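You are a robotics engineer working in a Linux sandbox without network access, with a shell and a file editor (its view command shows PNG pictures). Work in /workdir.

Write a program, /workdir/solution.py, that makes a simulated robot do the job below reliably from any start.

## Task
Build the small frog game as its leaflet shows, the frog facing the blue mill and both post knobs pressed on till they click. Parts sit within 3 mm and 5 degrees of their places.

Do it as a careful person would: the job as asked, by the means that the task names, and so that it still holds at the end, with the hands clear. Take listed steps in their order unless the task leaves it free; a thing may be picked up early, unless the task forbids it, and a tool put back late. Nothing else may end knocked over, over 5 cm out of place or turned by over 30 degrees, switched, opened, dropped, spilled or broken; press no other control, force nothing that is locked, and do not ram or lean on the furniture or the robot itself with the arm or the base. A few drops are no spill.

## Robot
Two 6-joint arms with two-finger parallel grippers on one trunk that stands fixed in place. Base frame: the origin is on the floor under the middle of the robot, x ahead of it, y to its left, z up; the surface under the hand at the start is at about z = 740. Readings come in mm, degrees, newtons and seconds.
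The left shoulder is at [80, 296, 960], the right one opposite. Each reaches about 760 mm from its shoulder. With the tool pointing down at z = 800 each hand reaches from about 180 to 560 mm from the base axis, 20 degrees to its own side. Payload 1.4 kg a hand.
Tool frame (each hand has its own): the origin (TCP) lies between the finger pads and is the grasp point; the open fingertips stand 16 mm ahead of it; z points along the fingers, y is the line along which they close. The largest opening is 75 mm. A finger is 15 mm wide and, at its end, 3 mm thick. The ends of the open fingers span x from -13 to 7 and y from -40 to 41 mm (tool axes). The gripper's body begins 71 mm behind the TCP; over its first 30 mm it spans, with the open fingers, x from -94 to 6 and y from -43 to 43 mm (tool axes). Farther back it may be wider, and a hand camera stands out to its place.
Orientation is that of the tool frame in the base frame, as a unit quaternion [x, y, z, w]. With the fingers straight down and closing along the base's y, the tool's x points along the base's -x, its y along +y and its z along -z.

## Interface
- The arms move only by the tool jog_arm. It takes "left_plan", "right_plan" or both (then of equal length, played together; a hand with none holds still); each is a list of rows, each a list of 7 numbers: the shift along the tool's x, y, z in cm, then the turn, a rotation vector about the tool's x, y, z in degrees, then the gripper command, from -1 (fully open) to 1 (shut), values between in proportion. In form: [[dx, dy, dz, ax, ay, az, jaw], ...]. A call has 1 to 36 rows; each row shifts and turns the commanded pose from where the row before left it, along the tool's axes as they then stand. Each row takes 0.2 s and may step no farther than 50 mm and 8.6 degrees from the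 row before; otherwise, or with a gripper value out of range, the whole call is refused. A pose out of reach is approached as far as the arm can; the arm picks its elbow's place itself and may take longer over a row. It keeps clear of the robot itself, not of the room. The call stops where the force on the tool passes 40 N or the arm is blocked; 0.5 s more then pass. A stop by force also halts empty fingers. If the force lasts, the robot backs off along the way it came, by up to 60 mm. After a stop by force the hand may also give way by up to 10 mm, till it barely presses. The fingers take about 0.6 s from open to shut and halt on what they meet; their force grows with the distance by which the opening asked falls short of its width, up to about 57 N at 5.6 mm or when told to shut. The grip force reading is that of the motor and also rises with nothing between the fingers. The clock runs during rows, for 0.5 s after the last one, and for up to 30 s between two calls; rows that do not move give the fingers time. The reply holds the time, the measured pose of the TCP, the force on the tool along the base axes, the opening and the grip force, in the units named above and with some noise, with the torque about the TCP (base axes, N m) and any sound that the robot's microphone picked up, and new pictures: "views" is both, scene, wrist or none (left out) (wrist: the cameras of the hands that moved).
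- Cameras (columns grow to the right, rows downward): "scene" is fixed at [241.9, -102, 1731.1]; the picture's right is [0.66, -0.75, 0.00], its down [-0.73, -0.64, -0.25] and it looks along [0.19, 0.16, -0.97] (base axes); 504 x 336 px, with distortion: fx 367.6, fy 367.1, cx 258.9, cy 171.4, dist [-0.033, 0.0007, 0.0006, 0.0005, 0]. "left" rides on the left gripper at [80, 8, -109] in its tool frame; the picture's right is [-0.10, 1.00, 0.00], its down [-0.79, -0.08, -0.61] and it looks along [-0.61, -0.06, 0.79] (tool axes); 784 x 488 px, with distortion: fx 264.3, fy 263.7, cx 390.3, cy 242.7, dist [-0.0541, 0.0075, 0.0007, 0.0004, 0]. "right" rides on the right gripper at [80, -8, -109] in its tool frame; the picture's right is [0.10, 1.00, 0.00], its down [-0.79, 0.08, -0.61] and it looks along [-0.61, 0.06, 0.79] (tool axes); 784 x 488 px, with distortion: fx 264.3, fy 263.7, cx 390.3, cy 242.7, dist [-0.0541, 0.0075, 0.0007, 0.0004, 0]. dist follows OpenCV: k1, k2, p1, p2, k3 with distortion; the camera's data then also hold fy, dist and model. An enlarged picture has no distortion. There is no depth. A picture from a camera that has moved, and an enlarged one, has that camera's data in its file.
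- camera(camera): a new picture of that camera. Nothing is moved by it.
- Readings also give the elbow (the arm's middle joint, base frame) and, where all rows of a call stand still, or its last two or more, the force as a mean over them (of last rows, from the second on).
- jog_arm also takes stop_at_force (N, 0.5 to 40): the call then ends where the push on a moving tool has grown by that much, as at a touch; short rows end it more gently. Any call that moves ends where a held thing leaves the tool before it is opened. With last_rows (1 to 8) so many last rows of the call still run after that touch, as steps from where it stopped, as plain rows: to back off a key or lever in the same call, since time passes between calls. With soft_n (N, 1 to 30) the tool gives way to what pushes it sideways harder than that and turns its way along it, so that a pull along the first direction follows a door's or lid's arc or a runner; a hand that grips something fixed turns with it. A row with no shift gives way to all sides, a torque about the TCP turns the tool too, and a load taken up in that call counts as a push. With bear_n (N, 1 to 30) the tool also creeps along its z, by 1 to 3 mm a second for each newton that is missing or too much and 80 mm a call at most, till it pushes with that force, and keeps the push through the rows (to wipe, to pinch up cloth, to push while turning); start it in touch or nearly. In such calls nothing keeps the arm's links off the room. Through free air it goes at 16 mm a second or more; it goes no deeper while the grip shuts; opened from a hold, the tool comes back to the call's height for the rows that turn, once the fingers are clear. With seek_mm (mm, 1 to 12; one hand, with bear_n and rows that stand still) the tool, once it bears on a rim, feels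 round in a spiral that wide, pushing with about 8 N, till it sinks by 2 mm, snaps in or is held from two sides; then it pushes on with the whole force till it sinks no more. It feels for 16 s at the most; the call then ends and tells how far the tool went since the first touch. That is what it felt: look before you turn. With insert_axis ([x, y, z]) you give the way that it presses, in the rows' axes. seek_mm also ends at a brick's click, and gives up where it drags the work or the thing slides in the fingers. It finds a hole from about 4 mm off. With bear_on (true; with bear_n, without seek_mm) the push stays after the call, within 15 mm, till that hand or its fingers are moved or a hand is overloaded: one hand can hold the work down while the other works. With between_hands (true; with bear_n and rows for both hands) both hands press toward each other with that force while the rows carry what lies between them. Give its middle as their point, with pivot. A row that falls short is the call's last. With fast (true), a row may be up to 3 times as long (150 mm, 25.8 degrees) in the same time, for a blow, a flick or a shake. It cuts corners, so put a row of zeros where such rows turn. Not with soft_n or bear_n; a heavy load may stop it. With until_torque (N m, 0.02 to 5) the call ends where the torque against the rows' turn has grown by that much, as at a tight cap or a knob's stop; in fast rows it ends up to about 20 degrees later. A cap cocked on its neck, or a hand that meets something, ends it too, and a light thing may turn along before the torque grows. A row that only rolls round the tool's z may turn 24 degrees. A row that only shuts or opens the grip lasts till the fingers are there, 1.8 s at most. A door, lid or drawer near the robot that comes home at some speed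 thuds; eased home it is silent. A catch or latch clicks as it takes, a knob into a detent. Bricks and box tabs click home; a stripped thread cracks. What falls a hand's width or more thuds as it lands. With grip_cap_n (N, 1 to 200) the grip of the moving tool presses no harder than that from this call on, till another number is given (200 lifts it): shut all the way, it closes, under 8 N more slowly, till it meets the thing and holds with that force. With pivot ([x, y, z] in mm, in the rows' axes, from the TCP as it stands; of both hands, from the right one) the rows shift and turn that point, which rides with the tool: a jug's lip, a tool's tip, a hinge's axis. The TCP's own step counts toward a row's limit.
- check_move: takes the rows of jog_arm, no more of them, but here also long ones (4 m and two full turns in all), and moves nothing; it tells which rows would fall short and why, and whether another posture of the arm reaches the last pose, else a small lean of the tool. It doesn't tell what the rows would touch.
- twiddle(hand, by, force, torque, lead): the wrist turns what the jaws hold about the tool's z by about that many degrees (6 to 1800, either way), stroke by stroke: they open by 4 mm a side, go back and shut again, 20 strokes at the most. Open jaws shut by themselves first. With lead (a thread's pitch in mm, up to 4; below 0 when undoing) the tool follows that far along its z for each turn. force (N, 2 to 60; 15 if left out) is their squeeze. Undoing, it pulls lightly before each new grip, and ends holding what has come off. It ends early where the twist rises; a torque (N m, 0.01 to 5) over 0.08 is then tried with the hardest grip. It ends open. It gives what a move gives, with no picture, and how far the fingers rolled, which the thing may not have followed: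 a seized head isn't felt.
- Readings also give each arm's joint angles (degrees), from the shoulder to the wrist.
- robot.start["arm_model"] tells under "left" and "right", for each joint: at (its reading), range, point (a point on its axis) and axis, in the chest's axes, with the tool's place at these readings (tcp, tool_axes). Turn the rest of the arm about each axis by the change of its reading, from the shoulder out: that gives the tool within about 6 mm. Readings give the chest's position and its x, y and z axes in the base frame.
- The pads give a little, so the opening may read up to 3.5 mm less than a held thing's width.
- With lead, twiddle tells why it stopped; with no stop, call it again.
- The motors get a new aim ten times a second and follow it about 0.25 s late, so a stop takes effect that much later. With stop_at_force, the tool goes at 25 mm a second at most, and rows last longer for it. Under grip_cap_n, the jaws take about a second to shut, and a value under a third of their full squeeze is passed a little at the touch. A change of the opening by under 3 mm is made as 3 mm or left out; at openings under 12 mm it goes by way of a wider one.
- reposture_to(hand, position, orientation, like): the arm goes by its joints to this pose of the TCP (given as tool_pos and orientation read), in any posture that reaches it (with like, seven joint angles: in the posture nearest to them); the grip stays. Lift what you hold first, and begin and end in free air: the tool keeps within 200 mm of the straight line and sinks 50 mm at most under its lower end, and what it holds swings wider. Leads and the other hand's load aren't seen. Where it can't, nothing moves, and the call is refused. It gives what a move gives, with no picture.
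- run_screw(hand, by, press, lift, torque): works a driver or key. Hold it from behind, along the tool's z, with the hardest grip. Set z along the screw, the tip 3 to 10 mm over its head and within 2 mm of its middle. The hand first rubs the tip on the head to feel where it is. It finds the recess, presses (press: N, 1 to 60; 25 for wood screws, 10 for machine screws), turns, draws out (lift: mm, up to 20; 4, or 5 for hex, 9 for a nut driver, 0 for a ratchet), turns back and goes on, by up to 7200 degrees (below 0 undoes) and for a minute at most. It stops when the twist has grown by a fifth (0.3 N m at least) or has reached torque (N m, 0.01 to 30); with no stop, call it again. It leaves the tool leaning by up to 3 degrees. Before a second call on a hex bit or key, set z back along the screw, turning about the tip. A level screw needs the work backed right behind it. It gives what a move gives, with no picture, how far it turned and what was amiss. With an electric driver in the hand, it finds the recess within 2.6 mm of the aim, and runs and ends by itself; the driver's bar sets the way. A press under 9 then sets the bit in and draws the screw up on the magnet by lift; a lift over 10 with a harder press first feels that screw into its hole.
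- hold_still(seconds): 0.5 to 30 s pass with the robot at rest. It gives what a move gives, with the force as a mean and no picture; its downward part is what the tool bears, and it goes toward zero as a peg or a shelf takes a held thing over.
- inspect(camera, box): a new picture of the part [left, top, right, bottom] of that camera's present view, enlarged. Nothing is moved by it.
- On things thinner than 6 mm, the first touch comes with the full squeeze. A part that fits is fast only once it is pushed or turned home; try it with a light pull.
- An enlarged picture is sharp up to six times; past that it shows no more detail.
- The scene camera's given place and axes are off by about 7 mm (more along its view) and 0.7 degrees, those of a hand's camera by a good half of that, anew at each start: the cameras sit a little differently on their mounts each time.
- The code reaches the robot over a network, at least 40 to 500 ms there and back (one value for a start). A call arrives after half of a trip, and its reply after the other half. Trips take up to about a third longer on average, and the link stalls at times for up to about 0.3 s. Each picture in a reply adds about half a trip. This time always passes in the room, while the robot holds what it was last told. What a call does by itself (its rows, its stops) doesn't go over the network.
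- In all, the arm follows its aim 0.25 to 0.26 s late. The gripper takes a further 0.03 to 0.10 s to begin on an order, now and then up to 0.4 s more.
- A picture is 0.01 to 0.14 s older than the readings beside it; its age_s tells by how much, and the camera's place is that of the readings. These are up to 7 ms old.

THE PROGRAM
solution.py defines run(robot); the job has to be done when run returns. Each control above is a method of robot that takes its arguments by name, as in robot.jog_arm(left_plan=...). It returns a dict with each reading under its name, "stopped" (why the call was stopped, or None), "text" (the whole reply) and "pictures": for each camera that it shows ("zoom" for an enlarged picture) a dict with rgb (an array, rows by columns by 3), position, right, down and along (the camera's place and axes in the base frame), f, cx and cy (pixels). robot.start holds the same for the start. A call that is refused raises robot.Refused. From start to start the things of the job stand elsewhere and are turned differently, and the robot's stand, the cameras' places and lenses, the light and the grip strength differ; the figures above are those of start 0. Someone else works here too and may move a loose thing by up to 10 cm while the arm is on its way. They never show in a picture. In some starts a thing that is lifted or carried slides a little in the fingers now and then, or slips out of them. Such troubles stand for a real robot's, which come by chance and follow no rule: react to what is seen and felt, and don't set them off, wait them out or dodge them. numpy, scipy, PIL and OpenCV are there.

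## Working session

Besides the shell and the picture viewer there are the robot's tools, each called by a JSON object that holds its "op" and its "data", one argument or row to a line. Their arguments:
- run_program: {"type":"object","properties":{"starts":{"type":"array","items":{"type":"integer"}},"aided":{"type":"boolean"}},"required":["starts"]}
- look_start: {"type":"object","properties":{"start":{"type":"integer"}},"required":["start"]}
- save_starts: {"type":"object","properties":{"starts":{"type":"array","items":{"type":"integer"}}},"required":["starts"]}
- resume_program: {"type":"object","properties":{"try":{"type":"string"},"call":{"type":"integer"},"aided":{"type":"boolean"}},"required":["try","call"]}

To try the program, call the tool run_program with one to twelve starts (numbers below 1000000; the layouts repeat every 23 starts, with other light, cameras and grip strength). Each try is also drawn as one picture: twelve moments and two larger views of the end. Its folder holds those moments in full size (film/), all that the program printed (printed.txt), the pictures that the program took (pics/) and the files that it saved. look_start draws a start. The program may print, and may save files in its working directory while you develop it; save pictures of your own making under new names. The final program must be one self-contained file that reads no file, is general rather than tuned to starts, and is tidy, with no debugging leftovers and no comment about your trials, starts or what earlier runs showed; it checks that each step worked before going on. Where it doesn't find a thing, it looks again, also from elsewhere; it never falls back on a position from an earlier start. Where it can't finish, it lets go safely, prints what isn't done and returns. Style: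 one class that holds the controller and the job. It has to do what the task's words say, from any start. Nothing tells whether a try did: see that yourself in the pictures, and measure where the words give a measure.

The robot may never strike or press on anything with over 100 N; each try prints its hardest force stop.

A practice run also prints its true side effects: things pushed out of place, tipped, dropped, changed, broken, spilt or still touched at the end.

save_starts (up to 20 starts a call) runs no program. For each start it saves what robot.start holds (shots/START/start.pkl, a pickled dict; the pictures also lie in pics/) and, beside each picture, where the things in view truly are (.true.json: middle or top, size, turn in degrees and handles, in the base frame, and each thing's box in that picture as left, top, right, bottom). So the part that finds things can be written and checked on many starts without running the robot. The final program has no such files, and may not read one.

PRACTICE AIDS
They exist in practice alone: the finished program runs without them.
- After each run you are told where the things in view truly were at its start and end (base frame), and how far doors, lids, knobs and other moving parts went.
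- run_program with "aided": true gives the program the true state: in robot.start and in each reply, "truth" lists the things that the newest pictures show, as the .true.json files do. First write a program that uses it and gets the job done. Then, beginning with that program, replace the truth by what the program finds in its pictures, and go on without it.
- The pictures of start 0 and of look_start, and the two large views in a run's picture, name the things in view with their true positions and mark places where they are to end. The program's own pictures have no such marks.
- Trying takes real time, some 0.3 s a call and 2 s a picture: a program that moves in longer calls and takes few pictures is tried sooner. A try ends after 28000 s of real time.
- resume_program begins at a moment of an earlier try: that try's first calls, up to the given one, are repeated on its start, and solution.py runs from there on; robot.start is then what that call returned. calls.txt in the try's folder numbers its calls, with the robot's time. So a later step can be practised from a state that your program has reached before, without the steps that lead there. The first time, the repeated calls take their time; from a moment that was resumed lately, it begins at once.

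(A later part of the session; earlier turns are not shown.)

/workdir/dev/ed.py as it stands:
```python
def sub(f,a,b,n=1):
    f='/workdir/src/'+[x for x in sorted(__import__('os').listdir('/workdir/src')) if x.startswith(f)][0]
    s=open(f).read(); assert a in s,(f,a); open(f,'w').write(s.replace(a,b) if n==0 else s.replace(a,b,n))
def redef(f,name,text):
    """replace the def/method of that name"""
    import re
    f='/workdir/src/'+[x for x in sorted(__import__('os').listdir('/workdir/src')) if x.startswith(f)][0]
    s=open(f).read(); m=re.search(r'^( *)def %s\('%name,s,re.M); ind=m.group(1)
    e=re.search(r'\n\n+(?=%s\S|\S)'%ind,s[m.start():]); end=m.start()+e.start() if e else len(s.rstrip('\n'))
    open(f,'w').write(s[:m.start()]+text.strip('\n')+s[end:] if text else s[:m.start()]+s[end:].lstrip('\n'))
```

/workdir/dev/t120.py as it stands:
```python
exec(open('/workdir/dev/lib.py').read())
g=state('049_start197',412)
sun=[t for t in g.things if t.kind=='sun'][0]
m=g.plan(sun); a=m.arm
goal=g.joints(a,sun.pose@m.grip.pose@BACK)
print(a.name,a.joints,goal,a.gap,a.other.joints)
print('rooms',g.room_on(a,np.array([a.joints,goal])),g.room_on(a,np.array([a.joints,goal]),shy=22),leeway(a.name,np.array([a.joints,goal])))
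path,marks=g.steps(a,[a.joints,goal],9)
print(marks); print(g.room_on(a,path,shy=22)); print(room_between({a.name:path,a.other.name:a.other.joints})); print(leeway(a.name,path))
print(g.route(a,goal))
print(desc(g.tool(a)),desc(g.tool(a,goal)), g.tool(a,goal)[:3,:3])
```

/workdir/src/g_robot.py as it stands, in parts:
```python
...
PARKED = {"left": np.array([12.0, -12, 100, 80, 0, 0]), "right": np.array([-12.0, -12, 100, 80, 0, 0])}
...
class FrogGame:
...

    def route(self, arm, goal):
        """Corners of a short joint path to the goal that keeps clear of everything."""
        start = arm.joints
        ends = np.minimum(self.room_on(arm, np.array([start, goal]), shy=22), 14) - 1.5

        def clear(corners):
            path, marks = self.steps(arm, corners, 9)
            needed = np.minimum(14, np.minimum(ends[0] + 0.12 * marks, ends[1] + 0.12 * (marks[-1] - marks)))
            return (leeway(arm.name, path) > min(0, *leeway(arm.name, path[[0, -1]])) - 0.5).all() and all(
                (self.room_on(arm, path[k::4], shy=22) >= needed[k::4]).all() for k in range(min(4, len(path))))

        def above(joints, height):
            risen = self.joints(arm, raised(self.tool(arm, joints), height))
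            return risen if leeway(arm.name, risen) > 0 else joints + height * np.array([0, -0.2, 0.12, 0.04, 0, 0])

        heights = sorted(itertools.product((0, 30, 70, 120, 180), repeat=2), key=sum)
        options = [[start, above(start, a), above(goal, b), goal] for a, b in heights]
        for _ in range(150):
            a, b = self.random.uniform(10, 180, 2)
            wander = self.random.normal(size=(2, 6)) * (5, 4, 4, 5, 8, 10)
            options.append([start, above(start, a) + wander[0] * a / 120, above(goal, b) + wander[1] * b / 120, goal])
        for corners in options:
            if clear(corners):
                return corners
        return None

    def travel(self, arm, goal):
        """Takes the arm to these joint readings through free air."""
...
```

```bash
cd /workdir && export OMP_NUM_THREADS=1 && python3 - <<'E'
exec(open('/workdir/dev/ed.py').read())
sub('g','''    def route(self, arm, goal):
        """Corners of a short joint path to the goal that keeps clear of everything."""''','''    def route(self, arm, goal, shy=22):
        """Corners of a short joint path to the goal that keeps clear of everything, and of the other arm by shy mm more if it can."""''')
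sub('g','np.array([start, goal]), shy=22)','np.array([start, goal]), shy=shy)')
sub('g','path[k::4], shy=22)','path[k::4], shy=shy)')
sub('g','''            if clear(corners):
                return corners
        return None
''','''            if clear(corners):
                return corners
        parked = np.abs(arm.other.joints - PARKED[arm.other.name]).max() < 5
        return self.route(arm, goal, 8) if parked and shy > 8 else None
''')
E
python3 dev/t120.py | tail -5; grep -l "^EXC" runs/0[34]*/notes.txt; cat src/a_math.py src/b_shapes.py
```

```text
[31.49 31.4  29.23 26.61 24.06 21.62 19.31 17.17 15.22]
[array([-60.42,  42.41,  61.99,  39.62,  -7.12, -78.82]), array([-60.42,  42.41,  61.99,  39.62,  -7.12, -78.82]), array([-60.63,  51.57,  61.33,  31.42,  -7.26, -78.88]), array([-60.63,  51.57,  61.33,  31.42,  -7.26, -78.88])]
(338.5 -204.1 873.3 y-157.0 t146.3) (345.5 -217.0 806.0 y-157.1 t146.6) [[-0.89 -0.22  0.39]
 [-0.38  0.84 -0.39]
 [-0.24 -0.5  -0.83]]
runs/042_start136/notes.txt
"""Builds the small frog game in the leaflet's order.

Every part and the game's base are described by a model made of convex pieces. The hand cameras
fit these models to the edges in their pictures, which tells where the hand, the part in it and the
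part's seat truly are. Lengths are in mm and angles in degrees; a pose is a 4 x 4 matrix.
"""
import functools
import itertools
from types import SimpleNamespace as Record

import cv2
import numpy as np
from scipy import ndimage
from scipy.linalg import block_diag
from scipy.spatial import ConvexHull
from scipy.spatial.transform import Rotation

X, Y, Z = np.eye(3)


# ---------------------------------------------------------------- poses

def turn(vector):
    """Rotation matrix (or a stack of them) of a rotation vector in degrees."""
    return Rotation.from_rotvec(np.array(vector, float), degrees=True).as_matrix()


def turn_of(matrix):
    """Rotation vector in degrees of a rotation matrix or a pose."""
    axes = matrix[..., :3, :3]
    return Rotation.from_matrix(np.array(axes).reshape(-1, 3, 3)).as_rotvec(degrees=True).reshape(axes.shape[:-1])


def pose(place=(0, 0, 0), axes=np.eye(3)):
    out = np.zeros(np.broadcast_shapes(np.shape(place)[:-1], np.shape(axes)[:-2]) + (4, 4))
    out[..., :3, :3], out[..., :3, 3], out[..., 3, 3] = axes, place, 1
    return out


def spin(vector):
    return pose(axes=turn(vector))


def inverse(m):
    axes = np.swapaxes(m[..., :3, :3], -1, -2)
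    return pose(-(axes @ m[..., :3, 3:])[..., 0], axes)


def carry(m, points):
    """The points, given in the frame of a pose (or of each of a stack), in the outer frame."""
    points = np.asarray(points, float)
    if points.ndim == 1:
        return m[..., :3, :3] @ points + m[..., :3, 3]
    return points @ np.swapaxes(m[..., :3, :3], -1, -2) + m[..., None, :3, 3]


def norm(v):
    return np.linalg.norm(v, axis=-1)


def unit(v):
    return v / np.maximum(norm(v), 1e-9)[..., None]


def offset(a, b):
    """Shift and turn that take pose a to pose b, in the outer axes, as six numbers."""
    return np.concatenate([b[..., :3, 3] - a[..., :3, 3],
                           turn_of(b[..., :3, :3] @ np.swapaxes(a[..., :3, :3], -1, -2))], -1)


def moved(m, step):
    """The pose after a shift and a turn about its own origin, both in the outer axes."""
    step = np.asarray(step, float)
    return pose(m[..., :3, 3] + step[..., :3], turn(step[..., 3:]) @ m[..., :3, :3])


def apart(a, b):
    """Distance and angle between two poses."""
    step = offset(a, b)
    return norm(step[..., :3]), norm(step[..., 3:])


def between(a, b, shares):
    return moved(a, np.asarray(shares)[..., None] * offset(a, b))


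def raised(m, height):
    return pose(height * Z) @ m


def heading(m):
    """The angle of the pose's x axis about the vertical."""
    return np.degrees(np.arctan2(m[1, 0], m[0, 0]))


def changed(record, **values):
    """A copy of the record with these values."""
    return Record(**{**vars(record), **values})


def minimised(misses, values):
    """The values that make the misses least, with those far beyond 2 counting less, and the cost that remains."""
    def cost(values):
        return 4 * (np.sqrt(1 + misses(values) ** 2 / 4) - 1).sum()

    for _ in range(10):
        before, here = cost(values), misses(values)
        slopes = np.stack([misses(values + step) - here for step in 0.01 * np.eye(len(values))], 1) / 0.01
        weights = np.ones_like(here)
        for _ in range(15):
            step = -np.linalg.solve(slopes.T * weights @ slopes, slopes.T @ (weights * here))
            weights = (1 + (here + slopes @ step) ** 2 / 4) ** -0.5
        values = min((values + share * step for share in (1, 0.5, 0.2, 0)), key=cost)
        if cost(values) > before - 0.2:
            break
    return values, cost(values)

# ---------------------------------------------------------------- shapes

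GREEN, RED, YELLOW, BLUE, CREAM, WOOD, DARK, PLAIN = range(8)


def convex(points, colour, fillet=0.0):
    """The convex hull of the points as a piece: its face planes and the edges between them."""
    points = np.array(points, float)
    hull = ConvexHull(points)
    _, first, face = np.unique(hull.equations.round(4) + 0.0, axis=0, return_index=True, return_inverse=True)
    face, planes = face.ravel(), hull.equations[first]
    edges = np.array([(*sorted(np.delete(hull.simplices[i], k)), face[i], face[j])
                      for i, beside in enumerate(hull.neighbors) for k, j in enumerate(beside) if face[i] < face[j]])
    return Record(points=points, planes=planes, colour=colour, fillet=fillet, oval=None, ends=points[edges[:, :2]],
                  sides=planes[edges[:, 2:], :3], triangles=points[hull.simplices])


def block(xs, ys, zs, colour, fillet=0.0, frame=np.eye(4)):
    return convex(carry(frame, list(itertools.product(xs, ys, zs))), colour, fillet)


def prism(outline, axis, ends, colour, fillet=0.0):
    """A convex outline drawn out along one axis."""
    return convex([np.insert(np.array(p, float), axis, end) for p in outline for end in ends], colour, fillet)


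def ring(radius, count):
    angles = np.arange(count) * 2 * np.pi / count
    return radius * np.c_[np.cos(angles), np.sin(angles)]


def lathe(profile, axis, middle, colour, count=20):
    """A turned piece; the profile lists (radius, height along the axis)."""
    return convex([np.insert(p + middle, axis, height) for radius, height in profile for p in ring(radius, count)], colour)


def oval(middle, radii, colour):
    """An ellipsoid: a coarse hull stands for its body, while its outline is worked out exactly."""
    ball = [(*p, np.sin(a)) for a in np.radians([-60, -30, 0, 30, 60]) for p in ring(np.cos(a), 10)] + [Z, -Z]
    piece = convex(np.array(ball) * radii + middle, colour)
    piece.oval, piece.ends, piece.sides = (np.array(middle, float), np.array(radii, float)), piece.ends[:0], piece.sides[:0]
    return piece


def loft(sections, colour):
    """Pieces between rectangular sections (z, xs, ys), without the edges at which they join."""
    pieces = [convex([(x, y, z) for z, xs, ys in pair for x in xs for y in ys], colour) for pair in zip(sections, sections[1:])]
    for piece in pieces:
        free = (np.abs(piece.sides[:, :, 2]).max(1) < 0.999) | (piece.ends[:, :, 2] == sections[0][0]).all(1)
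        piece.ends, piece.sides = piece.ends[free], piece.sides[free]
    return pieces


def rim(outline, height, colour):
    """The rim of a hole in a top face; the outline runs anticlockwise."""
    a = np.c_[outline, np.full(len(outline), height)]
    b = np.roll(a, -1, 0)
    return Record(ends=np.stack([a, b], 1), sides=np.stack([a * 0 + Z, unit(np.cross(Z, b - a))], 1), colour=colour, fillet=0.0)


def square(x, y, side):
    return np.array([(-1, -1), (1, -1), (1, 1), (-1, 1)]) * side / 2 + (x, y)


def shape(pieces, rims=(), spacing=None):
    """Pieces joined to one model, with their planes and edges stacked for fast use."""
    drawn = [*pieces, *rims]
    counts = [len(p.ends) for p in drawn]
    corners = np.vstack([p.points for p in pieces])
    low, high = corners.min(0), corners.max(0)
    return Record(pieces=pieces, rims=rims, corners=corners[ConvexHull(corners).vertices], low=low, high=high, middle=(low + high) / 2,
                  radius=norm(corners - (low + high) / 2).max(),
                  ends=np.vstack([p.ends for p in drawn]), sides=np.vstack([p.sides for p in drawn]),
                  colour=np.repeat([p.colour for p in drawn], counts), fillet=np.repeat([p.fillet for p in drawn], counts),
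                  hole=np.repeat(np.arange(len(drawn)) >= len(pieces), counts),
                  balls=np.array([(*p.points.mean(0), norm(p.points - p.points.mean(0)).max()) for p in pieces]),
                  field=None, skin=skin_of(pieces, spacing) if spacing else None)


def together(models):
    """Models, each with its pose, joined to one."""
    return shape([convex(carry(at, p.points), p.colour, p.fillet) for model, at in models for p in model.pieces],
                 [changed(r, ends=carry(at, r.ends), sides=r.sides @ at[:3, :3].T) for model, at in models for r in model.rims])


def depth_in(pieces, points):
    """How far the points lie outside the nearest piece, by its planes; below 0 inside."""
    return np.min([(points @ p.planes[:, :3].T + p.planes[:, 3]).max(-1) for p in pieces], 0)


def skin_of(pieces, spacing):
    """Points spread over the pieces' outer surface, about so far apart, with their corners."""
    points = [p.points for p in pieces]
    for a, b, c in np.vstack([p.triangles for p in pieces]):
        count = int(max(norm(b - a), norm(c - a), norm(c - b)) / spacing * 1.5) + 1
        i, j = np.triu_indices(count + 1)
        points.append(a + np.outer(i / count, b - a) + np.outer((j - i) / count, c - a))
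    points = np.vstack(points)
    points = points[depth_in(pieces, points) > -0.01]
    return points[np.unique(np.round(points / spacing + 0.13), axis=0, return_index=True)[1]]


def distance_to(model, points):
    """Distance of points, given in the model's frame, from its surface; below 0 inside."""
    if model.field is None:
        cell, low = max(1.0, model.radius / 75), model.low - 12
        grid = np.moveaxis(np.indices(np.ceil((model.high + 12 - low) / cell).astype(int) + 1, np.float32), 0, -1) * cell + low
        values = np.full(grid.shape[:3], 12.0, np.float32)
        for piece in model.pieces:
            near = tuple(map(slice, ((piece.points.min(0) - model.low) / cell).astype(int),
                             ((piece.points.max(0) + 12 - low) / cell).astype(int) + 2))
            values[near] = np.minimum(values[near], [depth_in([piece], layer) for layer in grid[near]])
        far = (ndimage.distance_transform_edt(values > cell / 2) - 0.6) * cell
        model.field = Record(low=low, cell=cell, values=np.where(values > cell, np.maximum(values, far), values))
    field = model.field
    cells = (points - field.low) / field.cell
    inside = np.clip(cells, 0, np.array(field.values.shape) - 1)
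    values = ndimage.map_coordinates(field.values, inside.reshape(-1, 3).T, order=1, mode="nearest").reshape(points.shape[:-1])
    return np.where(values > 0, np.maximum(np.hypot(values, norm(cells - inside) * field.cell),
                                           norm(points - np.clip(points, model.low, model.high))), values)


def hidden(model, eye, points):
    """Which of the points the model hides from the eye (all in the model's frame)."""
    rays = points - eye
    ways = unit(rays)
    to_balls = model.balls[:, :3] - eye
    passing = (to_balls ** 2).sum(1) - (ways @ to_balls.T) ** 2 < model.balls[:, 3] ** 2
    out = np.zeros(len(points), bool)
    for piece, near in zip(model.pieces, passing.T):
        which = np.flatnonzero(near & ~out)
        if len(which):
            slope = rays[which] @ piece.planes[:, :3].T
            at = -(piece.planes[:, :3] @ eye + piece.planes[:, 3] + 0.08 + 0.33 * piece.fillet) / (slope + 1e-12)
            enter, leave = np.where(slope < 0, at, 0).max(1), np.where(slope < 0, 1, at).min(1)
            out[which] = enter < np.minimum(leave, 1)
    return out


def outline(model, eye, spacing):
    """Points on the edges that the model shows to the eye: outer contours, creases and hole rims.

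    A face that is seen under the model's glancing angle mirrors its surroundings, and counts as turned away.
    """
    facing = (model.sides * unit(eye - model.ends.mean(1))[:, None]).sum(2) - np.sin(np.radians(getattr(model, "glancing", 0)))
    bend = (model.sides[:, 0] * model.sides[:, 1]).sum(1)
    contour = (facing.max(1) > 0) & (facing.min(1) <= 0) & ~model.hole
    crease = (facing.min(1) > 0.08) & (bend < 0.6) & ~model.hole | model.hole & (facing[:, 0] > 0.15)
    edges = np.flatnonzero(contour | crease)
    spans = model.ends[edges, 1] - model.ends[edges, 0]
    lengths = norm(spans)
    counts = np.diff(np.round(np.r_[0, np.cumsum(lengths)] / spacing)).astype(int)
    k = np.repeat(np.arange(len(edges)), counts)
    shares = (np.arange(len(k)) - np.repeat(np.cumsum(counts) - counts, counts) + 0.5) / counts[k]
    e = edges[k]
    trim = np.minimum(model.fillet[e] / lengths[k], 0.3)
    points = model.ends[e, 0] + spans[k] * (trim + shares * (1 - 2 * trim))[:, None]
    ridge = model.sides[e].sum(1)
    across = unit(np.cross(spans[k], points - eye))
    across *= np.sign((across * np.where(model.hole[e, None], model.sides[e, 1], ridge)).sum(1) + 1e-9)[:, None]
    points += model.fillet[e, None] * (np.where(contour[e, None], across, unit(ridge)) - ridge / (1 + bend[e, None]))
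    found = [(points, across, model.colour[e], np.where(model.hole[e], 2, contour[e]))]
    for piece in model.pieces:
        if piece.oval:
            middle, radii = piece.oval
            toward = (eye - middle) / radii
            far = norm(toward)
            first = unit(np.cross(toward, (0.31, 0.57, 0.76)))
            count = max(6, int(2 * np.pi * radii.mean() / spacing))
            ball = toward / far ** 2 + ring(np.sqrt(max(1 - far ** -2, 0)), count) @ [first, np.cross(toward / far, first)]
            found.append((middle + ball * radii, unit(ball / radii), np.full(count, piece.colour), np.ones(count, int)))
    points, across, colours, kinds = (np.concatenate(column) for column in zip(*found))
    seen = ~hidden(model, eye, points)
    return Record(points=points[seen], across=across[seen], colour=colours[seen], kind=kinds[seen])
```

```bash
cd /workdir && cat src/h_map.py src/i_plan.py
```

```text
    # ------------------------------------------------------------ the map of the table

    def loose(self, *kinds):
        """The parts, of these kinds or of any, that are not in their places."""
        return [thing for thing in self.things if thing.kind in (kinds or ORDER) and thing.seat is None]

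    def missing(self):
        """The kinds of the parts that are not on the map, each as often as it is lacking."""
        return [kind for k, kind in enumerate(ORDER) if ORDER[:k + 1].count(kind) > sum(t.kind == kind for t in self.things)]

    def lose(self, thing, how):
        """Takes a part off the map, to be looked for round its last place."""
        self.things, self.lost_at, self.vain_searches = self.others(thing), carry(thing.pose, thing.model.middle), 0
        for arm in self.arms.values():
            arm.held = None if arm.held is thing else arm.held
        raise Trouble("the %s %s" % (thing.kind, how))

    def find_standing(self, model, views):
        """The pose in which the views show a large thing standing on the table, or None."""
        sights = [self.sight(view) for view in views]
        starts = standing_poses(model, views, [(self.base.model, self.base.pose)], 3)
        best = max((fit(model, start, sights, 10, count=300) for start in starts), key=lambda result: result.share * result.score)
        return levelled(best.pose) if best.share > 0.28 else None

    def find_boards(self, views):
        """Finds the boards' holder and what stands in each of its slots."""
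        holder = self.find_standing(BOARDS, views)
        if holder is not None:
            boards = [self.add(kind, holder @ slot) for kind, slot in SLOTS]
            self.add("board holder", holder)
            for board in boards:
                sights = [self.sight(view, board) for view in views]
                results = [fit(board.model, board.pose @ half, sights, 4, (2, 1), 300) for half in HALF_TURN]
                board.pose = max(results, key=lambda result: result.score).pose

    def find_slotted(self, views):
        """Maps the missing boards that stand in their slots."""
        for holder, (kind, slot) in itertools.product([thing for thing in self.things if thing.kind == "board holder"], SLOTS):
            at = holder.pose @ slot
            if kind in self.missing() and all(apart(at, board.pose)[0] > 25 for board in self.loose(kind)):
                starts = [at @ pose((x, y, 0)) @ half for x in range(-28, 29, 14) for y in (-10, -5, 0, 5, 10) for half in HALF_TURN]
                result = best_fit(KIT[kind], starts, [self.sight(view) for view in views], 6, (6, 3), 200)
                print("slotted", kind, round(result.share, 2), result.points, offset(at, result.pose))  # DEV
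                if result.share > 0.35:
                    self.add(kind, result.pose)

    def spots_of(self, kinds, views):
        """Where the views show the colours of these parts, on the table or on the base: the likeliest places first."""
        def over_base(points):
            return (np.abs(carry(inverse(self.base.pose), points)[..., :2]) < self.base.model.high[:2]).all(-1)

        spots = []
        for colour in sorted({KIT[kind].colour_of for kind in kinds}):
            covers = [(t.model, t.pose) for t in self.things if t.model.colour_of == colour or t.model.high[2] > 60]
            alike = [(shape([p]), t.pose) for t in self.things for p in t.model.pieces if p.colour == colour or t is self.base and p.colour == WOOD]
            found = colour_spots(views, colour, covers, 0, lambda points: ~over_base(points))
            found += [(point, 0.6 * strength) for point, strength in colour_spots(views, colour, alike, DECK, over_base)]
            found = [(point, strength * ramp(reach_to(point), 725, 620) * ramp(norm(point - self.base.pose[:3, 3]), 620, 380))
                     for point, strength in found]
            found.sort(key=lambda spot: -spot[1])
            wanted = sum(KIT[kind].colour_of == colour for kind in kinds)
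            spots += [Record(colour=colour, point=point, rank=k - wanted, views=[]) for k, (point, strength) in enumerate(found) if strength > 0.12]
        seats = [(KIT[kind].colour_of, carry(self.base.pose @ KIT[kind].seats[k], KIT[kind].middle)) for kind in set(kinds) for k in self.free_seats(kind)]
        return spots + [Record(colour=colour, point=point, rank=-1, views=[]) for colour, point in seats if norm(point - self.lost_at) < 30]

    def find_parts(self, views):
        """Looks closely at the spots where the views may show the missing parts, and maps those that it recognises."""
        spots = self.spots_of(self.missing(), views)
        for ranks in (range(-9, 0), range(0, 2), range(2, 5)):
            sizes = {KIT[kind].colour_of: max(44, 1.1 * KIT[kind].radius) for kind in sorted(self.missing(), key=lambda kind: KIT[kind].radius)}
            batch = [spot for spot in spots if spot.rank in ranks and spot.colour in sizes]
            if not batch:
                continue
            for arm, quality in self.tour(np.array([spot.point for spot in batch]), 2):
                for spot in itertools.compress(batch, quality > 0.15):
                    spot.views.append(self.zoom(arm, spot.point, sizes[spot.colour] + 4))
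            results = []
            for spot in batch:
                sights = [self.sight(view) for view in spot.views[-3:]]
                covers = [(t.model, t.pose) for t in self.things if t.model.colour_of == spot.colour]
                blobs = [blob for blob in (blob_at(sight, spot.colour, spot.point, sizes[spot.colour], covers) for sight in sights) if blob.mask.any()]
                kinds = [kind for kind in dict.fromkeys(ORDER) if KIT[kind].colour_of == spot.colour and KIT[kind].radius < sizes[spot.colour]]
                if blobs:
                    results.append(max(((recognise(KIT[kind], spot.point, blobs, sights, self.things), kind) for kind in kinds), key=lambda pair: pair[0].merit))
            for result, kind in sorted(results, key=lambda pair: -pair[0].merit):
                middle = carry(result.pose, KIT[kind].middle)
                print("spot", kind, round(result.merit, 2), middle.round())  # DEV
                if kind in self.missing() and result.merit > (0.4 - 0.03 * self.setbacks if kind == "knob" else 0.22) and all(
                        norm(middle - carry(t.pose, t.model.middle)) > 15 for t in self.things if t.kind == kind):
                    self.claim_seat(self.add(kind, settled(KIT[kind], right_way_up(kind, result.pose))))

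    def claim_seat(self, thing):
        """Counts a part that was found in one of its places as seated; a knob has to have clicked there."""
        for k in self.free_seats(thing.kind):
            for at in self.base.pose @ thing.model.seats[k] @ thing.model.same:
                if in_place(thing.kind, thing.pose, at) and (thing.kind != "knob" or k in self.pressed):
                    thing.pose, thing.seat = at, k
                    return

    def take_stock(self, views):
        """Maps the holders and all parts, and the bare table between them."""
        self.find_boards(views)
        for kind in ("rail", "peg holder"):
            at = self.find_standing(KIT[kind], views)
            if at is not None:
                self.add(kind, at)
        self.find_parts(views)
        self.bare = bare_table(views, self.things)
        if self.missing():
            self.search(self.lost_at)

    def search(self, near):
        """Looks anew for the missing parts: round the point, then all over the table."""
        grid = table_grid(45).reshape(-1, 3)
        grid = grid[(grid[:, 0] > 180) & (grid[:, 0] < 700) & (np.abs(grid[:, 1]) < 450)]
        for points, most in ((grid[norm(grid[:, :2] - near[:2]) < 150], 4), (grid, 9)):
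            views = [self.see(arm) for arm, _ in self.tour(points, 3, most=most)]
            self.check_map(views)
            self.find_slotted(views)
            self.find_parts(views)
            if not self.missing():
                return
        self.vain_searches += 1
        raise Trouble("not found: " + ", ".join(self.missing()))

    def check_map(self, views):
        """Follows the base and the holders if they have been moved, and forgets the parts that are no longer in their places."""
        if not any(self.base_in(view) is not None for view in sorted(views, key=self.base_shows, reverse=True)[:3]):
            return
        for thing in list(self.things):
            sights = [self.sight(view, thing) for view in views]
            if thing is self.base or thing.seat is not None or thing.kind == "board holder" or any(arm.held is thing for arm in self.arms.values()):
                continue
            result = fit(thing.model, thing.pose, sights, 5, (3, 3), 300)
            if result.points > 60 and result.share < 0.2:
                self.things = self.others(thing)
                at = self.find_standing(thing.model, views) if hasattr(thing.model, "slices") else None
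                if at is not None:
                    self.add(thing.kind, at)

    def base_shows(self, view):
        """How many points of the base's outline the view should show."""
        return len(visible_outline(view, self.base.model, inverse(view.camera) @ self.base.pose, view.hand, 200).points)

    def base_in(self, view):
        """The base's pose as this view has it, or None. The map follows it if it has been moved."""
        at = self.find_base(view)
        if at is not None and max(np.array(apart(self.base.pose, levelled(at))) / (MOVED, 3)) > 1:
            print("base moved", offset(self.base.pose, at))  # DEV
            self.move_base(levelled(at))
        return at
    # ------------------------------------------------------------ planning

    def strain(self, arm, model, grips, at, lift, world, spare=SPARE[0], least=0.8):
        """What each grip costs with the part at that pose, for the arm's posture and for want of room.

        Of the poses that look the same the best is taken; these are returned too. least is the smallest margin allowed.
        """
        tools = (at @ model.same)[:, None] @ grips.pose
        costs = ease(arm.name, arm.errors, tools, lift, least)
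        for width in np.unique(grips.width):
            rooms, wide = np.where(np.isfinite(costs) & (grips.width == width), 99.0, -99.0), opening_for(width, spare)
            for rise, back, gap in ((0, 0, wide), (0, 0, width), (0, 0.5, wide), (0, 1, wide), (min(lift / 2, 16), 0, width), (lift, 0, width)):
                good = rooms > least - 0.5
                if good.any():
                    rooms[good] = np.minimum(rooms[good], self.hand_room(raised(tools[good], rise) @ pose(back * BACK[:3, 3]), gap, world, 7))
            good = rooms > least - 0.5
            if good.any():
                between_arms = room_between({arm.name: joints_for(arm.name, tools[good]), arm.other.name: PARKED[arm.other.name]})
                rooms[good] = np.minimum(rooms[good], (np.nan_to_num(between_arms, nan=99) - 12) / 6)
            tight = np.where(rooms > least - 0.5, 3 * ramp(rooms, 6.5, 1.5) ** 2 + 7 * ramp(rooms, 1.5, 0), np.inf)
            costs += np.where(grips.width == width, tight, 0)
        return costs.min(0), at @ model.same[costs.argmin(0)]

    def takes(self, thing, world):
        """The grips worth trying on the part, what taking it with each costs each arm, and the part's poses that go with them.

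        It costs more where something stands between the camera and the part.
        """
        def judged(grips):
            costs, poses = zip(*(self.strain(arm, thing.model, grips, thing.pose, self.rise(thing), world) for arm in self.arms.values()))
            costs, poses = np.stack(costs, 1), np.stack(poses, 1)
            eyes, middle = carry(poses @ grips.pose[:, None] @ BACK, EYE).reshape(-1, 3), carry(thing.pose, thing.model.middle)
            blind = np.any([hidden(other.model, carry(inverse(other.pose), middle), carry(inverse(other.pose), eyes)) for other in world], 0)
            whim = self.random.uniform(0, min(self.setbacks, 3), costs.shape)
            return Record(**vars(grips), take=costs + grips.cost[:, None] + 2.5 * blind.reshape(-1, 2) + whim, start=poses)

        grips = judged(grips_of(thing.kind))
        if grips.take.min() > 3 and thing.model.radius < 50:
            askew = judged(grips_of(thing.kind, True))
            askew.take += 1
            grips = joined(grips, rows_of(askew, np.unique(np.argsort(askew.take, 0)[:20])))
        return grips

    def built_up_to(self, kind):
        """Stand-ins for the parts that will be on the base before this kind."""
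        return [Record(model=KIT[earlier], pose=self.base.pose @ seat)
                for earlier in set(ORDER[:ORDER.index(kind)]) for seat in KIT[earlier].seats]

    def free_seats(self, kind):
        return [k for k in range(len(KIT[kind].seats)) if not any(t.kind == kind and t.seat == k for t in self.things)]

    def resting_places(self, thing, world):
        """Poses in which the part could be put on the bare table, with what each costs; at a pinch, as it lies or is held."""
        model, grid, random = thing.model, table_grid(4.0), np.random.default_rng(self.setbacks)
        inland, clear = (ndimage.distance_transform_edt(mask) * 4 for mask in (self.bare, ~footprints(world)))
        attitudes = [thing.pose[:3, :3]] + [turn(180 * Y) @ arm.grip[:3, :3] for arm in self.arms.values() if arm.held is thing]
        rests = [(turn(rest), cost) for rest, cost in model.rests if cost < 5 or self.setbacks]
        rests += [(axes, 30) for axes in attitudes if self.setbacks > 1]
        lying = np.array([pose(axes=axes) @ pose(-model.middle) for axes, _ in rests])
        lying[:, 2, 3] -= bottom(model, lying)
        spots = random.permutation(np.repeat(grid[(inland > 12) & (clear > 20) & (reach_to(grid) < 600)], 3, 0))[:12000]
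        which = random.integers(len(rests), size=len(spots))
        poses = pose(spots) @ spin(np.outer(random.uniform(0, 360, len(spots)), Z)) @ lying[which]
        points = carry(poses, model.skin[::len(model.skin) // 60 + 1])
        cells = tuple(np.clip(np.round((points - grid[0, 0])[..., :2] / 4), 0, np.array(clear.shape) - 1).astype(int).T)
        rooms, margins = clear[cells].min(0), inland[cells].min(0)
        good = np.flatnonzero((rooms > 15) & (margins > 4))[:260 * min(1 + self.setbacks, 3)]
        risks = 1.5 * ramp(rooms, 40, 14) + ramp(margins, 35, 4) + 3 * ramp(reach_to(spots), 480, 600)
        return poses[good], (np.array([cost for _, cost in rests])[which] + risks)[good]

    def plan(self, thing, aside=False, coming=()):
        """The first move of the cheapest way to take the part to a seat, directly or by way of the table; None if there is none.

        At the seat, the camera had better look down than ahead. With aside, the part is put on the table in any case,
        clear of what is coming. A part in a hand starts from there.
        """
        model, arms = thing.model, list(self.arms.values())
        seats = list(itertools.product(self.free_seats(thing.kind), model.plays))
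        later = self.others(thing) + self.built_up_to(thing.kind) + list(coming)
        base = next((other.pose for other in coming if other.model is self.base.model), self.base.pose)
        holder = next((arm for arm in arms if arm.held is thing), None)
        if holder:
            grips = joined(grips_of(thing.kind), rows_of(grips_of(thing.kind), [0]))
            grips.pose[-1], grips.width[-1], grips.depth[-1] = inverse(holder.grip), holder.width, 0
            grips.take, grips.start = np.full((len(grips.cost), 2), np.inf), np.zeros((len(grips.cost), 2, 4, 4))
            grips.take[-1, arms.index(holder)] = 0
        else:
            grips = self.takes(thing, self.others(thing))
        take = grips.take.T

        def strains(*where):
            found = [self.strain(arm, model, grips, *where) for arm in arms]
            if holder:
                costs, poses = found[arms.index(holder)]
                costs[-1:], poses[-1:] = self.strain(holder, model, rows_of(grips, [-1]), *where, least=-0.4)
            return [np.array(column) for column in zip(*found)]

        def move(a, g, cost, goal, seat):
            return Record(thing=thing, arm=arms[a], grip=rows_of(grips, g), start=grips.start[g, a], cost=cost, goal=goal, seat=seat)

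        at_base = [other for other in later if other is not self.base or base is self.base.pose]
        seatings = [strains(base @ model.seats[k] @ play, model.lift + HOVER + 3, at_base, SPARE[-1]) for k, play in seats]
        seat_costs, seat_poses = map(np.array, zip(*seatings))
        seat_costs += 2.5 * ramp(-(seat_poses @ grips.pose)[..., 2, 0], 0.3, 0.85)
        put = np.where(grips.square, seat_costs.min(0), np.inf)
        a, g = np.unravel_index((take + put).argmin(), take.shape)
        k = seat_costs[:, a, g].argmin()
        best = None if aside or np.isinf((take + put)[a, g]) else move(a, g, (take + put)[a, g], inverse(base) @ seat_poses[k, a, g], seats[k][0])
        if best and best.cost < REGRIP or np.isinf(take.min()) or np.isinf(put.min()) and not (holder or aside):
            return best
        places, place_costs = self.resting_places(thing, later)
        lowest = hand_balls(40)[ConvexHull(hand_balls(40)[:, :3]).vertices]
        holds = np.full((len(places),) + take.shape, np.inf)
        for same in model.same[::len(model.same) // 9 + 1]:
            tools = (places @ same)[:, None] @ grips.pose
            high = (tools[..., 2, :3] @ lowest[:, :3].T - lowest[:, 3]).min(-1) + tools[..., 2, 3] > TABLE
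            for a, arm in enumerate(arms):
                holds[:, a][high] = np.minimum(holds[:, a][high], ease(arm.name, arm.errors, tools[high], 30) + 0.3)
        checked, again = {}, np.where(grips.square & (grips.depth > 0), grips.cost, np.inf)
        for _ in range(min(40, len(places))):
            stops = holds + (REGRIP + place_costs)[:, None, None] / 2
            left = (stops + again + put).min((1, 2))
            for _ in range(2):
                left = (stops + again + np.minimum(put, (stops + left[:, None, None]).min(0))).min((1, 2))
            totals = take + stops + np.minimum(left, 50 if holder or aside else np.inf)[:, None, None]
            sure = np.isin(np.arange(len(places)), list(checked))[:, None, None]
            i, a, g = np.unravel_index((totals - 0.15 * len(checked) * sure).argmin(), totals.shape)
            if totals[i, a, g] >= (best.cost if best else np.inf):
                break
            if i in checked:
                return move(a, g, totals[i, a, g], checked[i][a, g], None)
            holds[i], checked[i] = strains(places[i], 30, later)
        return best

    def rise(self, thing):
        """How far the part has to be lifted to come free."""
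        over_base = (np.abs(carry(inverse(self.base.pose) @ thing.pose, thing.model.middle)[:2]) < self.base.model.high[:2]).all()
        return max(30, thing.model.lift + 12 if over_base else 0)

    def shut_in(self, kind):
        """A later part that would be hard to get at once this kind is on the base, or None."""
        coming = [Record(model=KIT[kind], pose=self.base.pose @ seat) for seat in KIT[kind].seats]
        for thing in self.loose():
            if thing.kind != kind and norm(thing.pose[:2, 3] - self.base.pose[:2, 3]) < 260:
                before, after = (self.takes(thing, self.others(thing) + more).take.min() for more in ([], coming))
                if after > before + 1.5:
                    return thing
        return None

    def blocking(self, kind):
        """A later part that keeps the hands from a part of this kind, or None."""
        for thing, other in itertools.product(self.loose(kind), self.loose()):
            if other.kind != kind and gap_between(other, thing) < 45:
                world = self.others(thing, other)
                if self.takes(thing, world).take.min() < self.takes(thing, world + [other]).take.min() - 5:
                    return other
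        return None

    def seat_cost(self, kind, world):
        """What the best grip costs at the hardest seat of this kind."""
        model, grips, world = KIT[kind], grips_of(kind), world + self.built_up_to(kind)
        return max(min((self.strain(arm, model, grips, self.base.pose @ seat, model.lift + HOVER + 3, world, SPARE[-1])[0] + grips.cost).min()
                       for arm in self.arms.values()) for seat in model.seats)

    def pull_for(self, kinds):
        """How far to draw the base nearer so that these kinds and their seats are within reach, and the parts in its way."""
        home, options, easy = self.base.pose, [], max(5.5 - 0.7 * self.setbacks, 3.5)
        free = [thing for thing in self.others(self.base) if thing.seat is None]
        gaps = [min(gap_between(thing, self.base) - 3, 12) for thing in free]
        for length in (0, 28, 42, 65, 90):
            self.move_base(pose(-length * X) @ home)
            in_the_way = [thing for thing, gap in zip(free, gaps) if gap_between(thing, self.base) < gap]
            if length and length + self.pulled > MOST_PULL or any("holder" in thing.kind for thing in in_the_way):
                break
            world = self.others(*in_the_way)
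            costs = [self.takes(thing, self.others(thing, *in_the_way)).take.min()
                     for thing in world if thing.kind in kinds and thing.seat is None and thing.pose[0, 3] > home[0, 3]]
            costs += [self.seat_cost(kind, [t for t in world if t.kind not in ORDER]) + 2.5 for kind in kinds]
            options.append((np.clip(costs, easy, 20).sum() + len(in_the_way) + length / 20, length, in_the_way))
            if max(costs) < easy + 1:
                break
        self.move_base(home)
        return min(options)[1:]
```

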